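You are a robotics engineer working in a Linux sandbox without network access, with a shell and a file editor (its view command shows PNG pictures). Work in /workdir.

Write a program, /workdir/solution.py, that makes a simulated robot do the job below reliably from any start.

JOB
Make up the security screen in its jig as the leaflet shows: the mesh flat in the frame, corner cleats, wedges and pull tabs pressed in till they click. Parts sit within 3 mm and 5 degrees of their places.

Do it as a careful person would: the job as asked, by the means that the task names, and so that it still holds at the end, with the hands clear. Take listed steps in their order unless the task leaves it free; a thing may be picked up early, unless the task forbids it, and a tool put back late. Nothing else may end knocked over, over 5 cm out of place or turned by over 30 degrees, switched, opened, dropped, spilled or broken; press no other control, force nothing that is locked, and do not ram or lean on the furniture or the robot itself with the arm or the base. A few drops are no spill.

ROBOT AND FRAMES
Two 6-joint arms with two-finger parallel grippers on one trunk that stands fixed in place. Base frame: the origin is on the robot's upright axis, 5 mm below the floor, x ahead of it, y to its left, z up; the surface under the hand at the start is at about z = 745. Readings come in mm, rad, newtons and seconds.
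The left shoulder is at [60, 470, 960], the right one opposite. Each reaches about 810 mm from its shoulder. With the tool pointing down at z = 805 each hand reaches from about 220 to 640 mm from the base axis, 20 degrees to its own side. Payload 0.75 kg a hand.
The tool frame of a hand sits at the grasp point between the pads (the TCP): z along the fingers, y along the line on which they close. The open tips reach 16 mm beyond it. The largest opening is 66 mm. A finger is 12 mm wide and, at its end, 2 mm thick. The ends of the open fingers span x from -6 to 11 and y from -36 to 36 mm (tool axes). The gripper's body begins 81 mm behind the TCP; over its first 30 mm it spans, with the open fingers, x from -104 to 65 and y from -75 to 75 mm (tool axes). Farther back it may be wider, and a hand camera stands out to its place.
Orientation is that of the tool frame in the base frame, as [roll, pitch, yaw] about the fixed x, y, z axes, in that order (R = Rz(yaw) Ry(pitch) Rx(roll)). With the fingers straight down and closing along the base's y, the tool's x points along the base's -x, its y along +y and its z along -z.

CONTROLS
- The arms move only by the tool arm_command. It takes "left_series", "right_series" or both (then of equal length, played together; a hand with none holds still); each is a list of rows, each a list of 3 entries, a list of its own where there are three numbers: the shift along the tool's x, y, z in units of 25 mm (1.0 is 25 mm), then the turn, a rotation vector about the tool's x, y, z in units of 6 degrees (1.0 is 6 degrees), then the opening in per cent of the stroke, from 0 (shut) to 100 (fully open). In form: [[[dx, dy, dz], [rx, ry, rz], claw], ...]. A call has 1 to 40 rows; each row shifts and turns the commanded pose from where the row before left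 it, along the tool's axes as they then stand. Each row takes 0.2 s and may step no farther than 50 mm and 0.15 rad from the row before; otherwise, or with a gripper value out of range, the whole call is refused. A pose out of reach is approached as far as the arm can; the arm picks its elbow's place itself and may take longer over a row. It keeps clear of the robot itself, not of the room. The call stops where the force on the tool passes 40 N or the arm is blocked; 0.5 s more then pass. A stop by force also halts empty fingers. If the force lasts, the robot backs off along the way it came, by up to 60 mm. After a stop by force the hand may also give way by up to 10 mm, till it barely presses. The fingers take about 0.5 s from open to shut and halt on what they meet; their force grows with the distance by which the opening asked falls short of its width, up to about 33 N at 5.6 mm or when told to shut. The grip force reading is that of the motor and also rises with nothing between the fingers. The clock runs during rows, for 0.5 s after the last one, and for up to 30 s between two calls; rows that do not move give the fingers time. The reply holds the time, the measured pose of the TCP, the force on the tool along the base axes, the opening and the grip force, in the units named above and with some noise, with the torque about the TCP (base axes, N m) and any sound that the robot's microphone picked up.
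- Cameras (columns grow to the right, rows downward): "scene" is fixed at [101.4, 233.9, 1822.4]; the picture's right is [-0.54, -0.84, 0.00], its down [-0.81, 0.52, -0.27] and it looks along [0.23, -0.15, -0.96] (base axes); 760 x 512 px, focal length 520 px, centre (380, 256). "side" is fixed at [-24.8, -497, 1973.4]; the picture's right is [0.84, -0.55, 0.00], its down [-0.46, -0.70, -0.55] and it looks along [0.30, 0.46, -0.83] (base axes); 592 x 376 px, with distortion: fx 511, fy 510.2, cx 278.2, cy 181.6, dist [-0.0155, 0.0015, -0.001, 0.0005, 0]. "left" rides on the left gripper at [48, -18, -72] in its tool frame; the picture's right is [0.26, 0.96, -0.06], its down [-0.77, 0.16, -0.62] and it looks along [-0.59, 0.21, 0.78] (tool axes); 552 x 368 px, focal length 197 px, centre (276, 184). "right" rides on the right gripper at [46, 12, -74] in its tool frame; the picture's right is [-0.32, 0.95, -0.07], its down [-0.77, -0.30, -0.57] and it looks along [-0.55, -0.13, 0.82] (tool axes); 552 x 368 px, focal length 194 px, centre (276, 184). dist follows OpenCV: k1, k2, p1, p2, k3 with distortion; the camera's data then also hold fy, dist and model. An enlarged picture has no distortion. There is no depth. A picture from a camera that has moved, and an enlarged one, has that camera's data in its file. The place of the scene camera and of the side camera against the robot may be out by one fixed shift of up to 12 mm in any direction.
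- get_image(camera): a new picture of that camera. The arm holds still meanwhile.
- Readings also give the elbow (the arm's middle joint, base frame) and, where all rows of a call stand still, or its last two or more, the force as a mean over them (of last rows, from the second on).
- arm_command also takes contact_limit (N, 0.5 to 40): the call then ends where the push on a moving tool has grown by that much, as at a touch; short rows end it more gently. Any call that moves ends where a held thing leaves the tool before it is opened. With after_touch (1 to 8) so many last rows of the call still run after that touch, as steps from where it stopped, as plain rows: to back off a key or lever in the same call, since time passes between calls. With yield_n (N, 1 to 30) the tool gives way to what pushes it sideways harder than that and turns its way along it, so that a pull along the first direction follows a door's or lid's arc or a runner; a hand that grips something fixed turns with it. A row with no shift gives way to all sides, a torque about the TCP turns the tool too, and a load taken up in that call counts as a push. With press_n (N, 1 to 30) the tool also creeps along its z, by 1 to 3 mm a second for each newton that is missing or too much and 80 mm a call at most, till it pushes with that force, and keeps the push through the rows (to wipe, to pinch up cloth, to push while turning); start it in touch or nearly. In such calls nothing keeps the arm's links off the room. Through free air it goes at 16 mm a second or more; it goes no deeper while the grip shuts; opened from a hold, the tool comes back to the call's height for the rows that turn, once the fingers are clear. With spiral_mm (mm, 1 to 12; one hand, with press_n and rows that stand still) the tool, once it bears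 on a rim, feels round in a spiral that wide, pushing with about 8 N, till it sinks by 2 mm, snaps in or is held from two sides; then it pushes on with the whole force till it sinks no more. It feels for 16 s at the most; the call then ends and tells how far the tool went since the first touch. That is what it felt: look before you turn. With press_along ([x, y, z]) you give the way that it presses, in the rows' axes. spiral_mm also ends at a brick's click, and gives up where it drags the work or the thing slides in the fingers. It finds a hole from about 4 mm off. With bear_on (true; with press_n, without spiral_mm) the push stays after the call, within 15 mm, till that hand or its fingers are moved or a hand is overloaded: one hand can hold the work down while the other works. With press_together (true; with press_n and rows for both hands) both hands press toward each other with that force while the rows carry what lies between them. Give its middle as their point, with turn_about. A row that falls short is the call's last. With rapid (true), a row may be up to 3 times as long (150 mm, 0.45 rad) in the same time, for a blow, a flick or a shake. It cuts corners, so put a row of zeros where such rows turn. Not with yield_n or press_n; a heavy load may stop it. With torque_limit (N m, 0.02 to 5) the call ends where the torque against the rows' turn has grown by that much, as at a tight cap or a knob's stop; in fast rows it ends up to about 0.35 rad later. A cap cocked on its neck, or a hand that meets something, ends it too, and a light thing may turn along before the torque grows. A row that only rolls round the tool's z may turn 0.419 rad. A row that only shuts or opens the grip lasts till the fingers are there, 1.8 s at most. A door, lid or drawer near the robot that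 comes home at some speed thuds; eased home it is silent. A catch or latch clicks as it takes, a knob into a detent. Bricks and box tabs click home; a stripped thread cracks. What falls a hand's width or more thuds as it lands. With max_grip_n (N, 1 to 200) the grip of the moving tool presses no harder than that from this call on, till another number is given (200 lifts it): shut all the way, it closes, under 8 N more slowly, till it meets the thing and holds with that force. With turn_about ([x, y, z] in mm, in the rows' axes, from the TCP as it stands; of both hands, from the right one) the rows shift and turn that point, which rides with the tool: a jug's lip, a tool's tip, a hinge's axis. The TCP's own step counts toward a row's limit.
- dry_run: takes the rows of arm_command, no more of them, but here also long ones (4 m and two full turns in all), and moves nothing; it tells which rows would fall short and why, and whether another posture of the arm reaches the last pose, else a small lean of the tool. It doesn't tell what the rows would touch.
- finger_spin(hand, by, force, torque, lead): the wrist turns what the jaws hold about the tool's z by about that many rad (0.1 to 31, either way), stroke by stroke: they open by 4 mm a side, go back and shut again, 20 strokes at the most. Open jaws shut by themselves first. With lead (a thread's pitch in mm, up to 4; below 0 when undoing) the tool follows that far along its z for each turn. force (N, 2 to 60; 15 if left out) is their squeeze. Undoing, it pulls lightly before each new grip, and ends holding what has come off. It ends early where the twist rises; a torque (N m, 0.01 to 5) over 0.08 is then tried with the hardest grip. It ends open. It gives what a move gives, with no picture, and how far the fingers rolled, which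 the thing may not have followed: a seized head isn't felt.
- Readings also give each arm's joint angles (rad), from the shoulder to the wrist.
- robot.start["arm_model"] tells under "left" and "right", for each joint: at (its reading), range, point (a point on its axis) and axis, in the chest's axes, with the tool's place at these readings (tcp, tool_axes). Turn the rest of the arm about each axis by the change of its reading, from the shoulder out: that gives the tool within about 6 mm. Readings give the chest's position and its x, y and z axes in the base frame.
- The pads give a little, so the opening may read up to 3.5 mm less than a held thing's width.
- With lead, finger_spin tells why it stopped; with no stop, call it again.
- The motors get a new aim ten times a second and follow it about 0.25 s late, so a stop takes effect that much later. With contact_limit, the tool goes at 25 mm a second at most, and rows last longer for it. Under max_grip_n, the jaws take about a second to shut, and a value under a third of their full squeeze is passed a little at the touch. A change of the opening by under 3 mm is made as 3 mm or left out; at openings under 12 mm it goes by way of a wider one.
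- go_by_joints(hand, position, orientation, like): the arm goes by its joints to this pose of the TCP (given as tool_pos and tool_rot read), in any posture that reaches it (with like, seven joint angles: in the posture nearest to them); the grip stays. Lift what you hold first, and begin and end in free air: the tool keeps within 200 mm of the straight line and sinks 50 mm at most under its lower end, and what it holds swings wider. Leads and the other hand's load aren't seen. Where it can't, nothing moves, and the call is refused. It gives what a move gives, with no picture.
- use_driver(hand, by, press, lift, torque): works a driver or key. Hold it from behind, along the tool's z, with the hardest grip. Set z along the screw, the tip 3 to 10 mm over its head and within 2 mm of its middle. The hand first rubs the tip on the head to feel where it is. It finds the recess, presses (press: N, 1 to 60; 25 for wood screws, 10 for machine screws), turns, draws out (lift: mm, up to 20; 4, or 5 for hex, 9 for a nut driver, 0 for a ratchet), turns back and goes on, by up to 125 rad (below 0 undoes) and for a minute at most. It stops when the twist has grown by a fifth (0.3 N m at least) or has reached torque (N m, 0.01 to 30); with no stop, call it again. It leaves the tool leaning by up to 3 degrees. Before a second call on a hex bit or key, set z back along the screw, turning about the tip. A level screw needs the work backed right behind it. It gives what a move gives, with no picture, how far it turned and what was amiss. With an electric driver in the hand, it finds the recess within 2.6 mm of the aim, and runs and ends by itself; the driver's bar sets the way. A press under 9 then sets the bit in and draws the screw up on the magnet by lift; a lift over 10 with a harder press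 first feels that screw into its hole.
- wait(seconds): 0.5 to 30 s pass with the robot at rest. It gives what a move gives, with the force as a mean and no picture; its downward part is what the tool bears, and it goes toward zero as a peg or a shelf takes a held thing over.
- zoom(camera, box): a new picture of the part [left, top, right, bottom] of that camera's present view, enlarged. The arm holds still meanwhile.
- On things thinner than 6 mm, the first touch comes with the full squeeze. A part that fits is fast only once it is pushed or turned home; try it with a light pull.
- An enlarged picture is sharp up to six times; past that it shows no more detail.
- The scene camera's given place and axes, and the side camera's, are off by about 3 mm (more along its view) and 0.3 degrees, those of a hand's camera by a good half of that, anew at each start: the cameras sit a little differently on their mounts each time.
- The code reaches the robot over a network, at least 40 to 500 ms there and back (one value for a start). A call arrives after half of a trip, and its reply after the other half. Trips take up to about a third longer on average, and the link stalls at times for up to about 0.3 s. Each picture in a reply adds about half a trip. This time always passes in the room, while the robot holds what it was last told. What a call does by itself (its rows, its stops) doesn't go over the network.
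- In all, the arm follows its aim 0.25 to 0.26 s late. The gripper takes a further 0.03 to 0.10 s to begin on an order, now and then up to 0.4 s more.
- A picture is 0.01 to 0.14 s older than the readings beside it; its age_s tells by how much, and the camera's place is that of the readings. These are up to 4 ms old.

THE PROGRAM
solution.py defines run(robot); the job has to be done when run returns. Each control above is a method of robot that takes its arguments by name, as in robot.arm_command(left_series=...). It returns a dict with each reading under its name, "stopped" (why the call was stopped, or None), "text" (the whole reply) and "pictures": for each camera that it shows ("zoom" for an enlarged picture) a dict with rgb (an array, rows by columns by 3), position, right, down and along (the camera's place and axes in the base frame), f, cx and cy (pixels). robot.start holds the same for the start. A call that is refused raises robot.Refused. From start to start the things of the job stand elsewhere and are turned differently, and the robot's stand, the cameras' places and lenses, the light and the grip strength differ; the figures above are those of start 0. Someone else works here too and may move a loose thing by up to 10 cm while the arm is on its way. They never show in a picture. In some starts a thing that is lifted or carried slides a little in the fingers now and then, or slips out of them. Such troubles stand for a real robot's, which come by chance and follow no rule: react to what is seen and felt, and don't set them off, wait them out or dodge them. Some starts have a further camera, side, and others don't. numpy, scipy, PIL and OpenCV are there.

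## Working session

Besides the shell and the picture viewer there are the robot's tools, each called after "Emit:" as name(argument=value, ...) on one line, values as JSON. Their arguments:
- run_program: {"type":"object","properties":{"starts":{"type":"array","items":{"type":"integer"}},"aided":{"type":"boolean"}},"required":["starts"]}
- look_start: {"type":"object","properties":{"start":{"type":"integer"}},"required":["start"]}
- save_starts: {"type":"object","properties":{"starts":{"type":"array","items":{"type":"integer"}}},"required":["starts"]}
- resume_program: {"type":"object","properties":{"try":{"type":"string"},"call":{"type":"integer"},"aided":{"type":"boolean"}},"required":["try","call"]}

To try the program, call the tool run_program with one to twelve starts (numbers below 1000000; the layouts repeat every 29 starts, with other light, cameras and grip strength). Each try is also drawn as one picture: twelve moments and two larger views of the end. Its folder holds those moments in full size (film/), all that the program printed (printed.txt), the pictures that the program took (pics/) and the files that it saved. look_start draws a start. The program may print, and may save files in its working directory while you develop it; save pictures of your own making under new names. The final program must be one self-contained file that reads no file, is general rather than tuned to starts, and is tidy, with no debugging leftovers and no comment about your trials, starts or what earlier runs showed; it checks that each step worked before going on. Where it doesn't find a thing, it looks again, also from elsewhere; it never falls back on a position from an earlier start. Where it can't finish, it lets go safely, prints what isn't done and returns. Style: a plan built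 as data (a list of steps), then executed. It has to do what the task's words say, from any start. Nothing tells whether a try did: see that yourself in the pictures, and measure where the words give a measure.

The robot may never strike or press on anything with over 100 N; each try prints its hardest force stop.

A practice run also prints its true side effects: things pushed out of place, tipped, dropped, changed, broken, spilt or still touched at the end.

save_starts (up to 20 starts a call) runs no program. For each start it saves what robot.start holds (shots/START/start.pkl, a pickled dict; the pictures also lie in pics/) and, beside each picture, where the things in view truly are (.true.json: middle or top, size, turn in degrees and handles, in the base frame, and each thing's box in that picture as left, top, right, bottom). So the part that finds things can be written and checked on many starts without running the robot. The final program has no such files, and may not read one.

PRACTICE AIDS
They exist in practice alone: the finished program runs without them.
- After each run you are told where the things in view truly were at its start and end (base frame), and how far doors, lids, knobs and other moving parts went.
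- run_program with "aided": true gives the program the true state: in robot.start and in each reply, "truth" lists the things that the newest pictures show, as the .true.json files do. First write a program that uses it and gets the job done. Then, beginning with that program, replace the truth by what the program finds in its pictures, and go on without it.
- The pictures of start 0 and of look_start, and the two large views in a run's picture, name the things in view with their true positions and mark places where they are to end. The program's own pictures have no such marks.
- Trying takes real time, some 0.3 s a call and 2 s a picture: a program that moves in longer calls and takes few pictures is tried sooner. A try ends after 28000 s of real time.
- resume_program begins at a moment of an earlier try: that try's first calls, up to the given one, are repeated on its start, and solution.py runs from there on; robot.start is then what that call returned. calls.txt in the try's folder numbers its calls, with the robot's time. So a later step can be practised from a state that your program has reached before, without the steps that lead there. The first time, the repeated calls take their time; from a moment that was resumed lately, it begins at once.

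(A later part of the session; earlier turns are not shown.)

```bash
cd /workdir; wc -l src/*.py; cat src/h_work.py
```

```text
    96 src/a_geom.py
   207 src/b_shape.py
   320 src/c_match.py
   371 src/d_bench.py
   120 src/e_kin.py
   199 src/f_arm.py
   321 src/g_plan.py
   435 src/h_work.py
  2069 total
# ---------------------------------------------------------------- the work

PADS = np.array([(x, y, 15.0) for x in (-25, 30) for y in (-15, 15)])
MOST_ROUNDS, MOST_KNOCKS, MOST_SEARCHES = 16, 4, 4
LIGHT_PUSH, FIRM_PUSH = 6.0, 30.0


def nearest_alike(thing, seat):
    return min(alike(thing.kind, seat), key=lambda pose: stride(pose, thing.pose))


def misfit(thing, seat):
    """How far the thing's corners are from their places at most: sideways, and in height."""
    gaps = apart(thing.pose, nearest_alike(thing, seat), thing.kind.shape.corners)
    return gaps[:2].max(), gaps[2]


class Fitter:
    """Carries out the steps of the plan with whichever arm suits."""

    def __init__(self, robot):
        self.bench, self.arms = Bench(robot), [Arm(robot, side) for side in SHOULDERS]
        self.parked, self.calibrated = set(), set()
        self.step = self.move = None
        self.shunned = []
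        self.margins = itertools.cycle((0, 7, -7))  # Jagged edges can look like wires, but not at every enlargement.

    # ---- getting about

    def park(self, arm):
        if arm not in self.parked:
            way = np.sign(SHOULDERS[arm.side][1])
            pose = shift(190, way * 660, 1030) @ turn(way * 0.9 * Z) @ DOWN
            arm.anchor()
            arm.follow(*route(arm, pose, self.bench.bodies(arm.load)))
            self.parked.add(arm)

    def clear_view(self):
        for arm in self.arms:
            self.park(arm)

    def travel(self, arm, pose):
        for other in self.arms:
            if other is not arm:
                self.park(other)
        arm.adrift |= arm in self.parked  # A stop of the other arm resets this one's command as well.
        self.parked.discard(arm)
        arm.arrive(pose, route(arm, pose, self.bench.bodies(arm.load)))

    def nearest_arm(self, point):
        return min(self.arms, key=lambda arm: np.linalg.norm(point - SHOULDERS[arm.side]) + 60 * (arm in self.parked))

    # ---- looking

    def survey(self):
        self.clear_view()
        if 'jig' not in self.bench.fixtures:
            self.bench.find_jig()
        self.bench.survey()

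    def surroundings(self, arm, *but):
        if arm.load:
            arm.load.pose = arm.pose @ arm.load_in_tool
        return [arm.fingers, *self.bench.bodies(*but)]

    def look(self, arm):
        """A picture from the hand, placed by the jig and the parts that are known to sit in it."""
        view, bench = arm.picture(), self.bench
        if np.linalg.norm((arm.pose - bench.jig)[:2, 3]) < 240:
            seated = [thing for thing in bench.things if thing.seated and thing.kind.name != 'mesh']
            landmarks = [bench.fixtures['jig'], *(thing.body for thing in seated)]
            others = [body for body in self.surroundings(arm, *seated) if body is not landmarks[0]]
            arm.calibration.learn(view, arm.camera, arm.pose[:3, 3], landmarks, others, least=0.4)
        return view

    def calibrate(self, arm):
        """Looks at the jig in several postures of the wrist."""
        if arm in self.calibrated:
            return
        x, y = self.bench.jig[:2, 3] - SHOULDERS[arm.side][:2]
        toward = shift(*SHOULDERS[arm.side][:2], self.bench.jig[2, 3]) @ turn(np.arctan2(y, x) * Z)
        near = min(np.hypot(x, y) - 60, 540)
        arm.opening = Arm.STROKE
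        postures = ((-60, 0, 110, 20, 0, 0), (0, 50, 85, 25, 15, 60), (-20, -50, 80, 5, -15, -60),
                    (20, 0, 75, 30, -15, 10), (0, 0, 75, 0, 10, 120))
        for out, aside, up, lean, roll, spin in postures:
            self.travel(arm, toward @ shift(near + out, aside, up) @ turn(DEG * np.array([roll, -lean, 0]))
                        @ turn(spin * DEG * Z) @ DOWN)
            arm.learn_fingers(self.look(arm))
        self.calibrated.add(arm)

    def refind(self, arm, thing):
        """Finds a loose thing with the hand's camera."""
        view = self.bench.prepared(self.look(arm), thing.kind, thing.middle)
        found = arm.calibration.learn(view, arm.camera, thing.middle, [thing.body], self.surroundings(arm, thing),
                                      thing.doubt, 0.35)
        if not found:
            raise Lost(thing, 'is not where it was')
        thing.pose = found.motion @ thing.pose

    def inspect(self, arm, thing):
        """Goes to look at a thing from above."""
        self.calibrate(arm)
        arm.opening = Arm.STROKE
        self.travel(arm, viewpoint(arm, thing.middle, 60))
        self.refind(arm, thing)

    def search(self, kind):
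        """The loose parts of a kind; if the scene camera has found none, the hands look for one."""
        bench = self.bench
        spots = [thing.middle for thing in bench.lost[-1:] + bench.of_kind('board')] + [bench.jig[:3, 3]]
        spots += [(x, y) for y in (500, 300, 100, -100, -300, -480) for x in (330, 540)]
        for x, y, *_ in spots:
            point = np.array([x, y, TABLE_HEIGHT])
            arm = self.nearest_arm(point)
            if not bench.loose(kind.name) and hand_fits(viewpoint(arm, point, 140), 0, bench.bodies()):
                self.calibrate(arm)
                arm.opening = 0
                self.travel(arm, viewpoint(arm, point, 140))
                bench.find(Plan(self.look(arm), bench.beyond_table), kind)
        if not bench.loose(kind.name):
            bench.vain_searches[kind.name] += 1
            raise Trouble(f'no {kind.name} is to be found')
        return bench.loose(kind.name)

    def watch_load(self, arm, play=1.0, roll=0.4):
        """Finds where the load sits in the fingers: about where it did, or slid some way along the pads."""
        view, thing = self.look(arm), arm.load
        sights = [(view, self.surroundings(arm, thing))]
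        little = doubt_of(play * np.array([0.3, 0.1, 0.3]), (roll, 0.5 * play, 0.15 * play), arm.pose)
        guesses = [(thing.pose, little, 7), (thing.pose, little + doubt_of((4, 0, 3), (1, 8, 0), arm.pose), 0)]
        thing.pose = best_guess(sights, thing.kind.shape, apply(arm.pose, TIP - 4 * Z), guesses)[0]
        arm.load_in_tool = inv(arm.pose) @ thing.pose

    def review(self, arm, thing, seat):
        """Finds a part that has been put in: in its seat, unless the picture speaks against that."""
        guesses = [(nearest_alike(thing, seat), doubt_of(0.7, (0.5, 0.2, 0.2), seat), 11),
                   (thing.pose, doubt_of(2.0, (2.5, 1.5, 1.5), seat), 0)]
        sights = [(self.look(arm), self.surroundings(arm, thing))]
        thing.pose, share = best_guess(sights, thing.kind.shape, thing.middle, guesses)
        if share < 0.35:
            raise Lost(thing, 'is not where it was put')

    def watch_sheet(self, thing):
        self.clear_view()
        pose = self.bench.mesh_on_frame(next(self.margins))
        if pose is None:
            raise Lost(thing, 'is not to be seen on the frame')
        thing.pose = pose

    # ---- handling

    def pick(self, move):
        _, arm, thing, grip, *_ = move
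        self.calibrate(arm)
        arm.opening = grip.opening
        self.travel(arm, shift((grip.depth + 28) * Z) @ thing.pose @ grip.pose)
        for _ in range(2):
            self.refind(arm, thing)
            arm.settle(shift((grip.depth + 5) * Z) @ thing.pose @ grip.pose, PADS, (1.2, 1.2, 2.0))
        arm.sink((arm.tip - apply(thing.pose @ grip.pose, TIP))[2])
        arm.grip(0)
        if not -3.5 < arm.width - grip.width < 3:
            self.shunned.append(grip.pose)
            raise Lost(thing, 'was missed by the fingers')
        offset = twist_between(inv(grip.pose), inv(arm.pose) @ thing.pose, TIP) * (1, 0, 1, 1, 1, 0)
        arm.load, arm.load_in_tool, arm.load_width = thing, twisted(inv(grip.pose), offset, TIP), arm.width
        arm.glide(35 * Z, 9.0)
        self.watch_load(arm, 4.0, 2 + np.arccos(min(np.abs(grip.pose[:3, 1]).max(), 1)) / DEG / 2)

    def bring(self, move, height, slack=1.0):
        """Holds the load at this height exactly above its goal."""
        _, arm, thing, *_ = move
        self.travel(arm, shift((height + 18) * Z) @ attitude(move) @ inv(arm.load_in_tool))
        self.watch_load(arm)
        for attempt in range(8):
            place, tolerance = shift(height * Z) @ attitude(move), slack * 1.12 ** attempt * np.array([0.5, 0.5, 1.4])
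            arm.settle(place @ inv(arm.load_in_tool), apply(arm.load_in_tool, thing.kind.shape.corners), tolerance)
            self.watch_load(arm)
            if (apart(thing.pose, place, thing.kind.shape.corners) < 1.5 * tolerance).all():
                return
        raise Trouble(f'the {thing.kind.name} does not come to rest above its place')

    def lower(self, move, beyond=0.0):
        """Lowers the load till it is at its goal where the fingers hold it."""
        arm = move.arm
        arm.sink((arm.tip - apply(move.goal @ inv(arm.load_in_tool), TIP))[2] + beyond)

    def release(self, arm):
        arm.load.pose, arm.load = arm.pose @ arm.load_in_tool, None
        arm.grip(arm.width + RELEASE_ROOM + 1)
        arm.glide(30 * Z, 8.0)

    def set_down(self, move):
        _, arm, thing, _, goal, _ = move
        shape = thing.kind.shape
        self.bring(move, 6.0, 3.0)
        self.lower(move, 0.8)
        self.release(arm)
        face = min(thing.kind.faces, key=lambda face: np.linalg.norm((face - goal)[2, :3]))
        floor = corners_of(Body(shape, goal))[:, 2].min()
        thing.pose = lying(shape, face, *thing.middle[:2], heading(thing.pose), floor)
        thing.doubt = doubt_of((2.5, 2.5, 0.7), (2, 1, 3), turn(heading(thing.pose) * Z))

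    def touch(self, arm, thing, grip):
        """Sets the fingertips down on the thing; gives how much higher than expected they met it."""
        self.calibrate(arm)
        arm.opening, pose = grip.opening, thing.pose @ grip.pose
        self.travel(arm, shift(25 * Z) @ pose)
        self.look(arm)
        arm.settle(shift(8 * Z) @ pose, PADS, (1.2, 1.2, 2.0))
        arm.sink((arm.tip - apply(pose, TIP))[2] + 2.5)
        return (arm.tip - apply(pose, TIP))[2]

    # ---- the manners of a move

    def relay(self, move):
        self.pick(move)
        self.set_down(move)

    def haul(self, move):
        _, arm, thing, grip, goal, _ = move
        self.touch(arm, thing, grip)
        start = arm.pose
        arm.drag(goal @ inv(thing.pose) @ start, LIGHT_PUSH)
        twist = twist_between(start, arm.pose, apply(start, TIP)) * (1, 1, 0, 0, 0, 1)
        thing.pose, way = twisted(thing.pose, twist, apply(start, TIP)), np.linalg.norm(twist[:3])
        thing.doubt = doubt_of((1.5 + way / 8, 1.5 + way / 8, 0.7), (1, 1, 1 + way / 12))
        arm.glide(30 * Z, 8.0)

    def seat(self, move):
        _, arm, thing, grip, goal, _ = move
        self.pick(move)
        move = move._replace(goal=goal @ shift(-self.step.outward * Y))
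        for _ in range(4):
            self.bring(move, self.step.height)
            clicks = arm.clicks
            self.lower(move)
            arm.press(LIGHT_PUSH)
            self.watch_load(arm, 2.0, 2.0)
            sunk = (thing.middle - apply(goal, thing.kind.shape.middle))[2] < 4.5
            if arm.clicks > clicks or sunk or arm.tip[2] < apply(goal @ grip.pose, TIP)[2]:
                break
            arm.glide(15 * Z)
        else:
            raise Trouble(f'the {thing.kind.name} does not go in')
        thing.clicked = self.step.clicks and (arm.clicks > clicks or arm.press(FIRM_PUSH))
        self.release(arm)
        thing.doubt = doubt_of(1.5, (2, 1.5, 1.5), thing.pose)
        if not thing.clicked:
            self.review(arm, thing, goal)

    def spread(self, move):
        """Takes the mesh by its faces and lays it on the frame, far edge first."""
        _, arm, thing, grip, goal, _ = move
        self.inspect(arm, thing)
        thing.doubt, arm.opening = doubt_of(1.0, 0.7), grip.opening
        outside, under, *tilting = sheet_path(thing.body, grip, False)
        self.travel(arm, outside)
        arm.settle(outside, PADS, (2.0, 2.0, 2.0))
        self.look(arm)
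        arm.glide((under - arm.pose)[:3, 3])
        in_tool = inv(grip.pose) @ shift((apply(under, TIP) - arm.tip) * (1, 1, 0) @ thing.pose[:3, :3])
        arm.grip(GAPES[0])
        arm.sweep(tilting, GAPES[1:])
        arm.grip(0)
        arm.load, arm.load_in_tool, arm.load_width = thing, in_tool, grip.width
        arm.glide(35 * Z, 9.0)
        self.look(arm)
        outside, *tilting = sheet_path(Body(thing.kind.shape, goal), grip._replace(pose=inv(arm.load_in_tool)), True)
        self.travel(arm, shift(25 * Z) @ tilting[-1])
        self.look(arm)
        arm.settle(shift(15 * Z) @ tilting[-1], apply(arm.load_in_tool, thing.kind.shape.corners), (1.5, 1.5, 3.0))
        arm.glide((tilting[-1] - arm.pose)[2, 3] * Z)
        arm.load = None
        arm.grip(GAPES[-1])
        arm.sweep(tilting[-2::-1], GAPES[-2::-1])
        self.look(arm)
        arm.glide((outside - tilting[0])[:3, 3])
        arm.glide(30 * Z, 8.0)
        thing.pose, thing.doubt = shift(1.3 * Z) @ goal, doubt_of((5, 5, 1), (1, 1, 3))

    # ---- finishing a part that has been put in

    def press_home(self, thing, seat):
        """Presses on the part where it stands highest, till it sits; tells whether it does."""
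        spots = top_spots(thing.kind)
        for attempt in range(4):
            aside, high = misfit(thing, seat)
            if thing.clicked or aside < 2.5 and high < 2.5 and (attempt == 3 or not self.step.clicks):
                return True
            if attempt == 3 or aside > 4 or high > 6:
                break
            weighted = [(*spot, cost - apply(thing.pose, spot)[2] / 2) for *spot, cost in spots]
            hold = next(holds(self.arms, [thing.pose], touches(weighted), self.bench.bodies(thing)), None)
            if not hold:
                break
            self.touch(hold.arm, thing, hold.grip)
            thing.clicked = hold.arm.press(FIRM_PUSH + 3 * attempt if self.step.clicks else 2 * LIGHT_PUSH)
            hold.arm.glide(30 * Z, 8.0)
            pressed = apply(hold.grip.pose, TIP)
            spots = [(*spot, cost + 3 * (np.linalg.norm(spot - pressed) < 10)) for *spot, cost in spots]
            if not thing.clicked:
                self.review(hold.arm, thing, seat)
        return False

    def ease_in(self, thing, seat):
        """Slides the mesh on the frame till it drops into its recess; tells whether it has."""
        if not self.bench.on_jig(thing.middle):
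            return False
        fits = 0
        for _ in range(8):
            # A mesh that is caught on the rim by a hair seems to fit, too; a further push takes it in.
            self.watch_sheet(thing)
            goal = nearest_alike(thing, seat)
            fits = (fits + 1) * (misfit(thing, goal)[0] < 1.4)
            if fits == 2:
                return True
            way = np.clip((inv(thing.pose) @ goal)[:3, 3], -0.5, 0.5) * (2, 2, 0)
            spots = [(*spot, cost - spot @ way / 60) for *spot, cost in top_spots(thing.kind)]
            hold = next(holds(self.arms, [thing.pose], touches(spots, 45), self.bench.bodies(thing)), None)
            if not hold:
                break
            twist = twist_between(thing.pose, goal @ shift(1.5 * way)) * (1, 1, 0, 0, 0, 1)
            self.haul(Move(0, hold.arm, thing, hold.grip, twisted(thing.pose, twist), 'haul'))
        raise Trouble('the mesh does not drop into its recess')

    # ---- the steps

    def advance(self):
        """Does the next thing that the step needs; tells whether the step is done."""
        bench, step = self.bench, self.step
        seat = bench.jig @ shift((bench.scale - 1) * step.place[:3, 3]) @ step.place
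        things = self.search(bench.kinds[step.kind])
        things = [thing for thing in things if bench.on_jig(thing.middle)] or things
        for thing in things:
            if step.finish(self, thing, seat):
                thing.pose, thing.seated = nearest_alike(thing, seat), True
                return True
        self.move = step.choose(bench, self.arms, things, seat, self.shunned)
        if not self.move:
            self.inspect(self.nearest_arm(things[0].middle), things[0])
            raise Trouble(f'no hand can take the {step.kind} as it lies')
        if self.move.manner == 'haul':
            self.inspect(self.move.arm, self.move.thing)
        getattr(self, self.move.manner)(self.move)
        return False

    def free_hands(self):
        """Lays down what the hands hold, and lifts them clear."""
        for arm in set(self.arms) - self.parked:
            with contextlib.suppress(Trouble):
                if arm.load:
                    arm.glide(20 * Z)
                    self.set_down(put_aside(self.bench, self.move))
            if arm.load:
                corners = corners_of(Body(arm.load.kind.shape, arm.pose @ arm.load_in_tool))
                arm.sink(max((corners[:, 2] - self.bench.floor_under(corners, arm.load)).min(), 1))
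                self.release(arm)
            else:
                arm.grip(arm.width + 12)
                arm.glide(30 * Z, 8.0)

    def carry_out(self, step):
        """Works at the step till it has been checked as done; after trouble, it begins again with a new look."""
        self.step, self.shunned = step, []
        troubled, stale = False, not any(thing.seated for thing in self.bench.of_kind(step.kind))
        for _ in range(MOST_ROUNDS):
            try:
                if troubled:
                    self.free_hands()
                if troubled or stale:
                    self.survey()
                troubled = stale = False
                if self.advance():
                    return
            except Trouble as trouble:
                print(f'{step.title}: {trouble}')
                troubled = True
                if isinstance(trouble, Lost):
                    self.bench.lose(trouble.thing)
                elif self.move:
                    self.shunned.append(self.move.grip.pose)
            if sum(arm.knocks for arm in self.arms) >= MOST_KNOCKS:
                raise Trouble('the arms keep meeting something')
            if self.bench.vain_searches[step.kind] >= MOST_SEARCHES:
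                break
        raise Trouble('it has not worked after many attempts')


# ---------------------------------------------------------------- the plan

# place: in the jig's frame; the part is lined up at this height above it, and this far outward, before it goes in.
Step = namedtuple('Step', 'title kind place clicks choose finish height outward',
                  defaults=(False, part_move, Fitter.press_home, 13.0, 0.0))
NEAR, RIGHT, FAR, LEFT = range(4)


def frame_side(side, inward=0.0, up=0.0, along=0.0):
    """A pose on one side of the frame, in the jig's frame."""
    half, reach = (FRAME_LONG, FRAME_SHORT)[::SIDES[side % 2]]
    return turn(side * np.pi / 2 * Z) @ shift(along * half, inward - reach, up)


PLAN = [
    Step('far long bar', 'long bar', frame_side(FAR)),
    Step('near long bar', 'long bar', frame_side(NEAR)),
    Step('left short bar', 'short bar', frame_side(LEFT), height=19.0, outward=1.2),
    Step('right short bar', 'short bar', frame_side(RIGHT), height=19.0, outward=1.2),
    Step('far left cleat', 'cleat', frame_side(LEFT, 0, 6.2, -1), clicks=True),
    Step('far right cleat', 'cleat', frame_side(FAR, 0, 6.2, -1), clicks=True),
    Step('near right cleat', 'cleat', frame_side(RIGHT, 0, 6.2, -1), clicks=True),
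    Step('near left cleat', 'cleat', frame_side(NEAR, 0, 6.2, -1), clicks=True),
    Step('mesh', 'mesh', shift(BAR_LEDGE * Z), choose=sheet_move, finish=Fitter.ease_in),
    Step('far long wedge', 'long wedge', frame_side(FAR, 24.1, 7), clicks=True),
    Step('near long wedge', 'long wedge', frame_side(NEAR, 24.1, 7), clicks=True),
    Step('right short wedge', 'short wedge', frame_side(RIGHT, 24.1, 7), clicks=True),
    Step('left short wedge', 'short wedge', frame_side(LEFT, 24.1, 7), clicks=True),
    Step('left pull tab', 'tab', frame_side(LEFT, 8.6, 6.2), clicks=True, height=20.0),
    Step('right pull tab', 'tab', frame_side(RIGHT, 8.6, 6.2), clicks=True, height=20.0),
]


def run(robot):
    fitter, done = Fitter(robot), 0
    try:
        for step in PLAN:
            fitter.carry_out(step)
            done += 1
    except (Trouble, robot.Refused) as trouble:
        print(f'Giving up: {trouble}.')
    with contextlib.suppress(Trouble, robot.Refused):
        fitter.free_hands()
        fitter.clear_view()
    print('Not done: ' + ', '.join(step.title for step in PLAN[done:]) if PLAN[done:] else 'The screen is made up.')
```

```bash
cd /workdir; cat src/g_plan.py
```

```text
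# ---------------------------------------------------------------- choosing grips, ways and resting places

# pose: of the tool in the part's frame; opening: before the fingers shut; depth: of the fingertips below the top;
# steeper: how much steeper than usual the hand stays on the mesh, to keep clear of things behind it.
Grip = namedtuple('Grip', 'pose width opening depth cost steeper', defaults=(0.0,))
Hold = namedtuple('Hold', 'cost arm grip pose')
Move = namedtuple('Move', 'cost arm thing grip goal manner')
LEANS = (0, 10, -10, 20, -20, 28, -28, 35, -35, 41, -41, 46, -46, 50, -50)
RELEASE_ROOM, RELAY_COST = 7.0, 2.0
BITE, STEEP, SLOPE = 14.0, 40 * DEG, 17 * DEG
GAPES = (28.0, 23.0, 18.0, 13.0)


def pinches(spots, width, depth, rolls=(0,), yaw=0.0, leans=LEANS, room=11.0, spare=0.0):
    """Grips across a part; a spot is the point between the fingertips, at their least height, with its cost."""
    grips = []
    for (*spot, cost), lean, roll, flip in itertools.product(spots, leans, rolls, (0, np.pi)):
        rise = max(width / 2 * np.sin(abs(roll) * DEG), spare) + 5 * np.sin(abs(lean) * DEG)
        pose = (shift(spot + rise * Z) @ turn(yaw * Z) @ turn(roll * DEG * X) @ turn(lean * DEG * Y)
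                @ turn(flip * Z) @ DOWN @ shift(-TIP))
        camera_low = max(0, -pose[2, 0])
        grips.append(Grip(pose, width, width + room, depth,
                          cost + (lean / 45) ** 2 + 2 * camera_low ** 2 + abs(roll) / 6))
    return grips


def spots_along(offsets, y, z, lever):
    return [(way * x, y, z, (x / lever) ** 2) for x in offsets for way in SIDES[:1 + bool(x)]]


@functools.lru_cache(maxsize=None)
def upright_grips(name, scale):
    """The grips on a part that stands as it does in the screen."""
    if 'bar' in name:
        offsets = scale * np.array((0, 20, 38, 52, 64, 75) if 'long' in name else (0, 14, 30, 46))
        return pinches(spots_along(offsets, BAR_WIDTH / 2 * scale, 2.0, 42), BAR_WIDTH * scale, 12 * scale,
                       (0, 6, -6, 11, -11, 15, -15))
    rolls = (0, 7, -7, 14, -14)
    if 'wedge' in name:
        offsets = scale * np.array((0, 25, 50, 70, 90) if 'long' in name else (0, 22, 45))
        return pinches(spots_along(offsets, 0, 6.8 * scale, 70), 16 * scale, 8 * scale, rolls, spare=2.0)
    if name == 'cleat':
        spots = [(x * scale, 7.75 * scale, 7.6 * scale, ((x - 22) / 25) ** 2) for x in (25, 33, 41)]
        return [grip for legs, yaw in ((spots, 0), ([(y, x, z, cost) for x, y, z, cost in spots], np.pi / 2))
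                for grip in pinches(legs, 15 * scale, 8 * scale, rolls, yaw, spare=2.0)]
    return [grip for width, yaw, cost in ((7, 0, 0), (26, np.pi / 2, 0.3))
            for grip in pinches([(0, 0, 16 * scale, cost)], width * scale, 13 * scale, rolls, yaw)]


def toppled_grips(kind, pose, scale):
    """For a part that lies on another face: that face, grips to carry it, grips to roll it on, and how far to."""
    roll = np.arctan2(pose[2, 1], pose[2, 2]) / DEG
    if kind.name == 'tab':
        faces, spots = (90, 0), [(0, -4.7 * scale, 1.5, 0)]
        sets = [pinches(spots, 26 * scale, 13 * scale, yaw=np.pi / 2, leans=leans, room=14)
                for leans in ((0, 15, -15, -30), (-33, -38, -42, -46))]
    elif 'wedge' in kind.name:
        # The faces before and after, the width, and the tool's roll for rolling on.
        *faces, width, tilt = min(((49, 0, 17, 35), (90, 64, 15, 12), (180, 100, 16, 35)), key=lambda r: abs(r[0] - roll))
        spots = spots_along(scale * np.array((0, 25, 45)), 0, 1.8, 70)
        sets = [pinches(spots, width * scale, 15 * scale, (0, 8, -8)),
                pinches(spots, width * scale, 15 * scale, (tilt,), leans=LEANS[:5], room=7)]
    else:
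        faces, sets = (roll, 0), [[], []]
    before, after = rolled(*faces)
    frame = inv(lying(kind.shape, before, 0, 0, 0, 0))
    return before, *([grip._replace(pose=frame @ grip.pose) for grip in grips] for grips in sets), after


def top_spots(kind):
    """Where the fingertips may press on a part, with the costs."""
    x, y, z = kind.shape.high
    if kind.name == 'cleat':
        return [(x * a, y * b, z, 0) for a, b in ((0.18, 0.18), (0.6, 0.16), (0.16, 0.6))]
    if kind.name == 'mesh':
        return [(a, b, z, (a * a + b * b) / 50 ** 2) for a in (0, 25, -25, 50, -50) for b in (0, 20, -20)]
    offsets = [0] if kind.name == 'tab' else x * np.array((0, 0.35, 0.7))
    return spots_along(offsets, kind.shape.middle[1], z, 70)


def touches(spots, opening=0.0):
    """Ways to set the lowest corners of the fingertips down on the spots."""
    grips = [grip for yaw in range(0, 180, 20) for grip in pinches(spots, 0.0, 0.0, yaw=yaw * DEG, room=opening)]
    return [grip._replace(pose=shift(5 * np.sign(grip.pose[2, 0].round(3)) * grip.pose[:3, 0] * (1, 1, 0)) @ grip.pose)
            for grip in grips]


def sheet_grips(shape):
    """Grips on the faces of the mesh, where it juts out farthest from its rest."""
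    (x, y, z), grips = shape.high, []
    spots = [(x, y * share, 180) for share in (0, 0.4, -0.4, 0.8, -0.8)] + [(x * way, y, 270) for way in (0.85, -0.85)]
    for (*spot, inward), swing, flip, way in itertools.product(spots, (0, 18, -18, 35, -35, 50, -50), SIDES, (0, np.pi)):
        pose = (turn(way * Z) @ shift(*spot, z / 2) @ turn((inward + swing) * DEG * Z) @ turn(np.pi / 2 * Y)
                @ turn(flip * np.pi / 2 * Z) @ shift(BITE * Z - TIP))
        if (np.abs(apply(pose, TIP)[:2]) < (x - 7, y - 7)).all():
            cost = (inv(pose)[0, 3] / 60) ** 2 + (swing / 70) ** 2
            grips += [Grip(pose, z, GAPES[0] + 16, 0.0, cost + steeper / 12, steeper * DEG) for steeper in (0, 7, 14, 21)]
    return grips


def sheet_path(body, grip, in_frame):
    """Tool poses from outside a lying sheet's edge to where the lower finger has tilted the sheet into the grip.

    The gripper is too broad to lie level this near the table, so it starts steeply and flattens as the edge rises.
    """
    flat = body.pose @ grip.pose
    edge, way = apply(flat, TIP - BITE * Z), unit(flat[:3, 2] * (1, 1, 0))
    beyond, axis = (corners_of(body) - edge) @ way, np.cross(Z, way)
    lever, lift, slope, slant = ((beyond.max(), 13.0, SLOPE + grip.steeper, 0.0) if in_frame
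                                 else (beyond.mean() + 45, 0.0, SLOPE, grip.steeper))
    path = [shift((1 - share) * lift * Z) @ turn(share * slope * axis, edge + lever * way)
            @ turn(((1 - share) * (STEEP + grip.steeper / 2) + share * slant) * axis, edge)
            @ shift((gape - grip.width) / 2 * Z) @ flat for share, gape in zip(np.linspace(0, 1, len(GAPES)), GAPES)]
    return [shift(-28 * way) @ path[0], *path]


def strain(arm, poses):
    """How awkward these tool poses are for the arm; infinite out of its reach, or with the gripper on the table."""
    joints = arm.calibration.joints(poses)
    room = np.ones((*joints.shape[:-1], 7))
    room[..., :6] = np.minimum(joints - JOINT_LOW, JOINT_HIGH - joints) / (0.4, 0.17, 0.45, 1.4, 0.25, 0.6)
    room[..., 6] = (poses[..., 2, :3] @ GRIPPER.corners.T).min(-1) + poses[..., 2, 3] > TABLE_HEIGHT + 6
    near = (room > 0.1).all(-1) & (poses[..., 0, 3] < 420)
    if near.any():
        room[near, 6] = (plinth_room(arm.side, joints[near]) - 3) / 20
    room = np.clip(room, 0.1, 1)
    return np.where((room > 0.1).all(-1), ((1 - room) ** 2 * (0.8 + 0.4 / room)).sum(-1), np.inf)


def hand_fits(pose, opening, obstacles):
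    """Whether the fingers and the gripper keep clear of the table and the obstacles."""
    parts = ((Body(GRIPPER, pose), 6.0), (Body(finger_shape(round(opening)), pose), -1.0))
    return (all(corners_of(body)[:, 2].min() > TABLE_HEIGHT + least for body, least in parts)
            and all(gap(body, obstacles, 8.0) > least for body, least in parts))


def alike(kind, pose):
    """The poses that look the same as this one."""
    return [pose, pose @ HALF_TURN][:1 + kind.symmetric]


def cheapest(options):
    return min(filter(None, options), key=lambda option: option.cost, default=None)


def holds(arms, poses, grips, obstacles, room=1.0):
    """Yields the ways to hold a thing that has one of the poses, best first, with this much more opening."""
    found, table = [], np.array([grip.pose for grip in grips])
    for arm, pose in itertools.product(arms, poses) if grips else ():
        found += [Hold(cost + grip.cost, arm, grip, pose) for cost, grip in zip(strain(arm, pose @ table), grips)]
    for hold in sorted(found, key=lambda hold: hold.cost)[:400]:
        if hold.cost < np.inf and hand_fits(hold.pose @ hold.grip.pose, hold.grip.opening + room, obstacles):
            yield hold


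def direct(bench, arm, thing, grips, seat):
    """The best move with which the arm takes the thing straight to its seat."""
    obstacles = bench.bodies(thing)
    costs = strain(arm, thing.pose @ np.array([grip.pose for grip in grips]))
    grips = [grip._replace(cost=grip.cost + cost / 2) for grip, cost in zip(grips, costs) if cost < np.inf]
    return next((Move(cost, arm, thing, grip, goal, 'seat')
                 for cost, _, grip, goal in holds([arm], alike(thing.kind, seat), grips, obstacles, -4.0)
                 if hand_fits(thing.pose @ grip.pose, grip.opening + 1, obstacles)), None)


def relay(bench, arms, thing, grips, face, later):
    """The best move that lays the thing down on the face, such that one of the later holds can take it there."""
    obstacles = bench.bodies(thing)
    first = list(itertools.islice(holds(arms, [thing.pose], grips, obstacles), 240))
    first = first[:20] + first[20::5]
    places, crowding = bench.free_places(thing, face) if first and later else ([], [])
    if not len(places):
        return None
    costs = [np.array([hold.cost + strain(hold.arm, places @ hold.grip.pose) / 2 for hold in group])
             for group in (first, later)]
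    bounds, best = crowding + costs[0].min(0) + costs[1].min(0), None

    def fitting(group, column, place):
        order = [k for k in np.argsort(column)[:8] if column[k] < np.inf]
        return next(((column[k], group[k]) for k in order
                     if hand_fits(place @ group[k].grip.pose, group[k].grip.opening + 3, obstacles)), (np.inf, None))

    for k in np.argsort(bounds)[:600]:
        if bounds[k] + RELAY_COST + 0.2 > (best.cost if best else 1e9):
            break
        (cost, hold), (more, _) = (fitting(group, table[:, k], places[k]) for group, table in zip((first, later), costs))
        cost += more + crowding[k] + RELAY_COST
        if cost < (best.cost if best else np.inf):
            best = Move(cost, hold.arm, thing, hold.grip, places[k], 'relay')
    return best


def put_aside(bench, move):
    """A move that ends this one by laying its thing down wherever that is easy."""
    _, arm, thing, grip, *_ = move
    face = min(thing.kind.faces, key=lambda face: np.linalg.norm((face - arm.pose @ arm.load_in_tool)[2, :3]))
    places, crowding = bench.free_places(thing, face)
    costs = crowding + strain(arm, places @ inv(arm.load_in_tool)) if len(places) else []
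    for k in np.argsort(costs)[:300]:
        if costs[k] < np.inf and hand_fits(places[k] @ inv(arm.load_in_tool), grip.opening, bench.bodies(thing)):
            return move._replace(goal=places[k])
    raise Trouble(f'there is no room for the {thing.kind.name}')


def haul(bench, arms, thing, grips):
    """The best move that drags the thing by its top to where it is easier to take."""
    obstacles, shape = bench.bodies(thing), thing.kind.shape
    hold = next(holds(arms, [thing.pose], touches(top_spots(thing.kind)), obstacles), None)
    fixed = bench.bodies(*(other for other in bench.things if not other.seated and other.kind.name not in ('board', 'mesh')))
    moves = []
    for angle in range(0, 360, 30) if hold else ():
        way, cost = turn(angle * DEG * Z)[:3, 0], hold.cost + 2 * RELAY_COST
        for length in range(15, 100, 15):
            goal = shift(length * way) @ thing.pose
            if gap(Body(shape, shift(3 * Z) @ goal), fixed) < 2 or strain(hold.arm, goal @ hold.grip.pose) == np.inf:
                break
            cost += 0.1 + 4 * (gap(Body(shape, shift(3 * Z) @ goal), obstacles) < 2)
            if length % 30 == 0:
                later = next(holds([hold.arm], [goal], grips[::3], obstacles, 5.0), None)
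                far = 15 + np.linalg.norm((goal[:3, 3] - SHOULDERS[hold.arm.side])[:2]) / 30
                moves.append(Move(cost + (later.cost if later else far), hold.arm, thing, hold.grip, goal, 'haul'))
    return cheapest(moves)


def part_move(bench, arms, things, seat, shunned):
    """The best move that takes one of the things to the seat, or nearer to that; None if there is none."""
    def wary(grips):
        return [grip._replace(cost=grip.cost + sum(stride(grip.pose, bad) < 90 for bad in shunned)) for grip in grips]

    def options(thing):
        """Yields the thing's moves, the more roundabout ones later."""
        if thing.pose[2, 2] > 0.85:
            yield cheapest(direct(bench, arm, thing, grips, seat) for arm in arms)
            yield relay(bench, arms, thing, grips, np.eye(4), seating)
            yield haul(bench, arms, thing, grips)
            return
        thing.pose = max(alike(kind, thing.pose), key=lambda pose: pose[2, 1])
        face, carrying, rolling, next_face = toppled_grips(kind, thing.pose, bench.scale)
        last_roll = rolling and next_face[2, 2] > 0.9
        yield cheapest(direct(bench, arm, thing, wary(rolling), seat) for arm in arms if last_roll)
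        yield relay(bench, arms, thing, wary(rolling), next_face, seating if last_roll else rolling_on(next_face))
        yield None if moves else relay(bench, arms, thing, wary(carrying), face, rolling_on(face))

    def rolling_on(pose):
        """The holds that roll a thing on after it has been let go in this pose and has sunk onto a face."""
        face, _, rolling, _ = toppled_grips(kind, pose, bench.scale)
        return [Hold(grip.cost + RELAY_COST, arm, grip._replace(pose=inv(pose) @ face @ grip.pose), None)
                for arm in arms for grip in rolling]

    kind, moves = things[0].kind, []
    grips = wary(upright_grips(kind.name, bench.scale))
    seating = list(itertools.islice(holds(arms, alike(kind, seat), grips, bench.bodies(*things), -4.0), 120))
    seating = seating[:20] + seating[20::5]
    for detours, found in enumerate(zip(*map(options, things)), 1):
        moves += filter(None, found)
        if moves and seating and cheapest(moves).cost < seating[0].cost + detours * (RELAY_COST + 0.8):
            break
    return cheapest(moves)


def sheet_move(bench, arms, things, seat, shunned):
    """The best move that takes the mesh to its seat; None if there is none."""
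    (thing,), found = things, []
    shape = thing.kind.shape
    for grip, goal in itertools.product(sheet_grips(shape), alike(thing.kind, seat)):
        paths = np.array([sheet_path(thing.body, grip, False), sheet_path(Body(shape, goal), grip, True)])
        cost = grip.cost + sum(stride(grip.pose, bad) < 90 for bad in shunned)
        found += [(Move(cost + strain(arm, paths.reshape(-1, 4, 4)).max(), arm, thing, grip, goal, 'spread'), paths)
                  for arm in arms]
    for move, paths in sorted(found, key=lambda pair: pair[0].cost):
        if move.cost < np.inf and all(hand_fits(pose, opening, bench.bodies(thing))
                                      for path, opening in zip(paths, (move.grip.opening, GAPES[0])) for pose in path):
            return move
    return None


def attitude(move):
    """The goal of the load, tilted as little as the arm's reach asks for, given how it now sits in the fingers."""
    _, arm, thing, grip, goal, _ = move
    tip, corners = apply(goal @ inv(arm.load_in_tool), TIP), apply(goal, thing.kind.shape.corners)
    angles, axes = np.linspace(-2.5, 2.5, 15) ** 3 * DEG, turn(heading(goal) * Z)[:3, :2]
    tilts = np.array([turn(axes @ pair, tip) for pair in itertools.product(angles, angles)])
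    tilts = tilts[strain(arm, tilts @ goal @ inv(arm.load_in_tool)) < strain(arm, goal @ grip.pose) + 2]
    if not len(tilts):
        raise Trouble(f'the arm cannot get the {thing.kind.name} there as it is held')
    tilt = min(tilts, key=lambda tilt: np.ptp((apply(tilt, corners) - corners)[:, 2]))
    return shift((corners - apply(tilt, corners))[:, 2].max() * Z) @ tilt @ goal


def viewpoint(arm, point, height):
    """A tool pose this high above the point from which the hand's camera sees it."""
    x, y = (point - SHOULDERS[arm.side])[:2]
    out = np.clip(np.hypot(x, y) + 20, 250, 600)
    return (shift(*SHOULDERS[arm.side][:2], point[2] + height) @ turn(np.arctan2(y, x) * Z) @ shift(out * X)
            @ turn(-max(out - 520, 0) / 400 * Y) @ DOWN)


def route(arm, goal, obstacles):
    """The lowest way through the air to above the goal, as legs for the arm."""
    carried = [Body(GRIPPER, np.eye(4)), Body(finger_shape(round(max(arm.width, arm.opening))), np.eye(4))]
    carried += [Body(arm.load.kind.shape, arm.load_in_tool)] if arm.load else []

    def lowest(pose):
        return min(apply(pose, corners_of(body))[:, 2].min() for body in carried) - TABLE_HEIGHT

    def room(pose):
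        return min(lowest(pose) - 15, *(gap(Body(shape, pose @ place), obstacles) for shape, place in carried))

    trials = []
    for drawn_in, height in itertools.product((0, 0.25, 0.5), (55, 85, 130)):
        up, over = (arm.joints_for(shift(max(height - lowest(pose), 0) * Z) @ pose) for pose in (arm.pose, goal))
        middle = np.clip((up + over) / 2 + drawn_in * np.array([0, -0.6, 1, 0, -0.4, 0]), JOINT_LOW, JOINT_HIGH)
        samples = np.vstack([np.linspace(up, middle, 8), np.linspace(middle, over, 8)[1:]])
        rooms = [plinth_room(arm.side, samples).min() + 10, *(room(arm.calibration.tool(joints)) for joints in samples)]
        trials.append((min(rooms), up, middle, over))
        if trials[-1][0] > 15:
            break
    _, up, middle, over = max(trials, key=lambda trial: trial[0])
    return [(up, Arm.BRISK), (middle, Arm.FAST), (over, Arm.FAST)]
```

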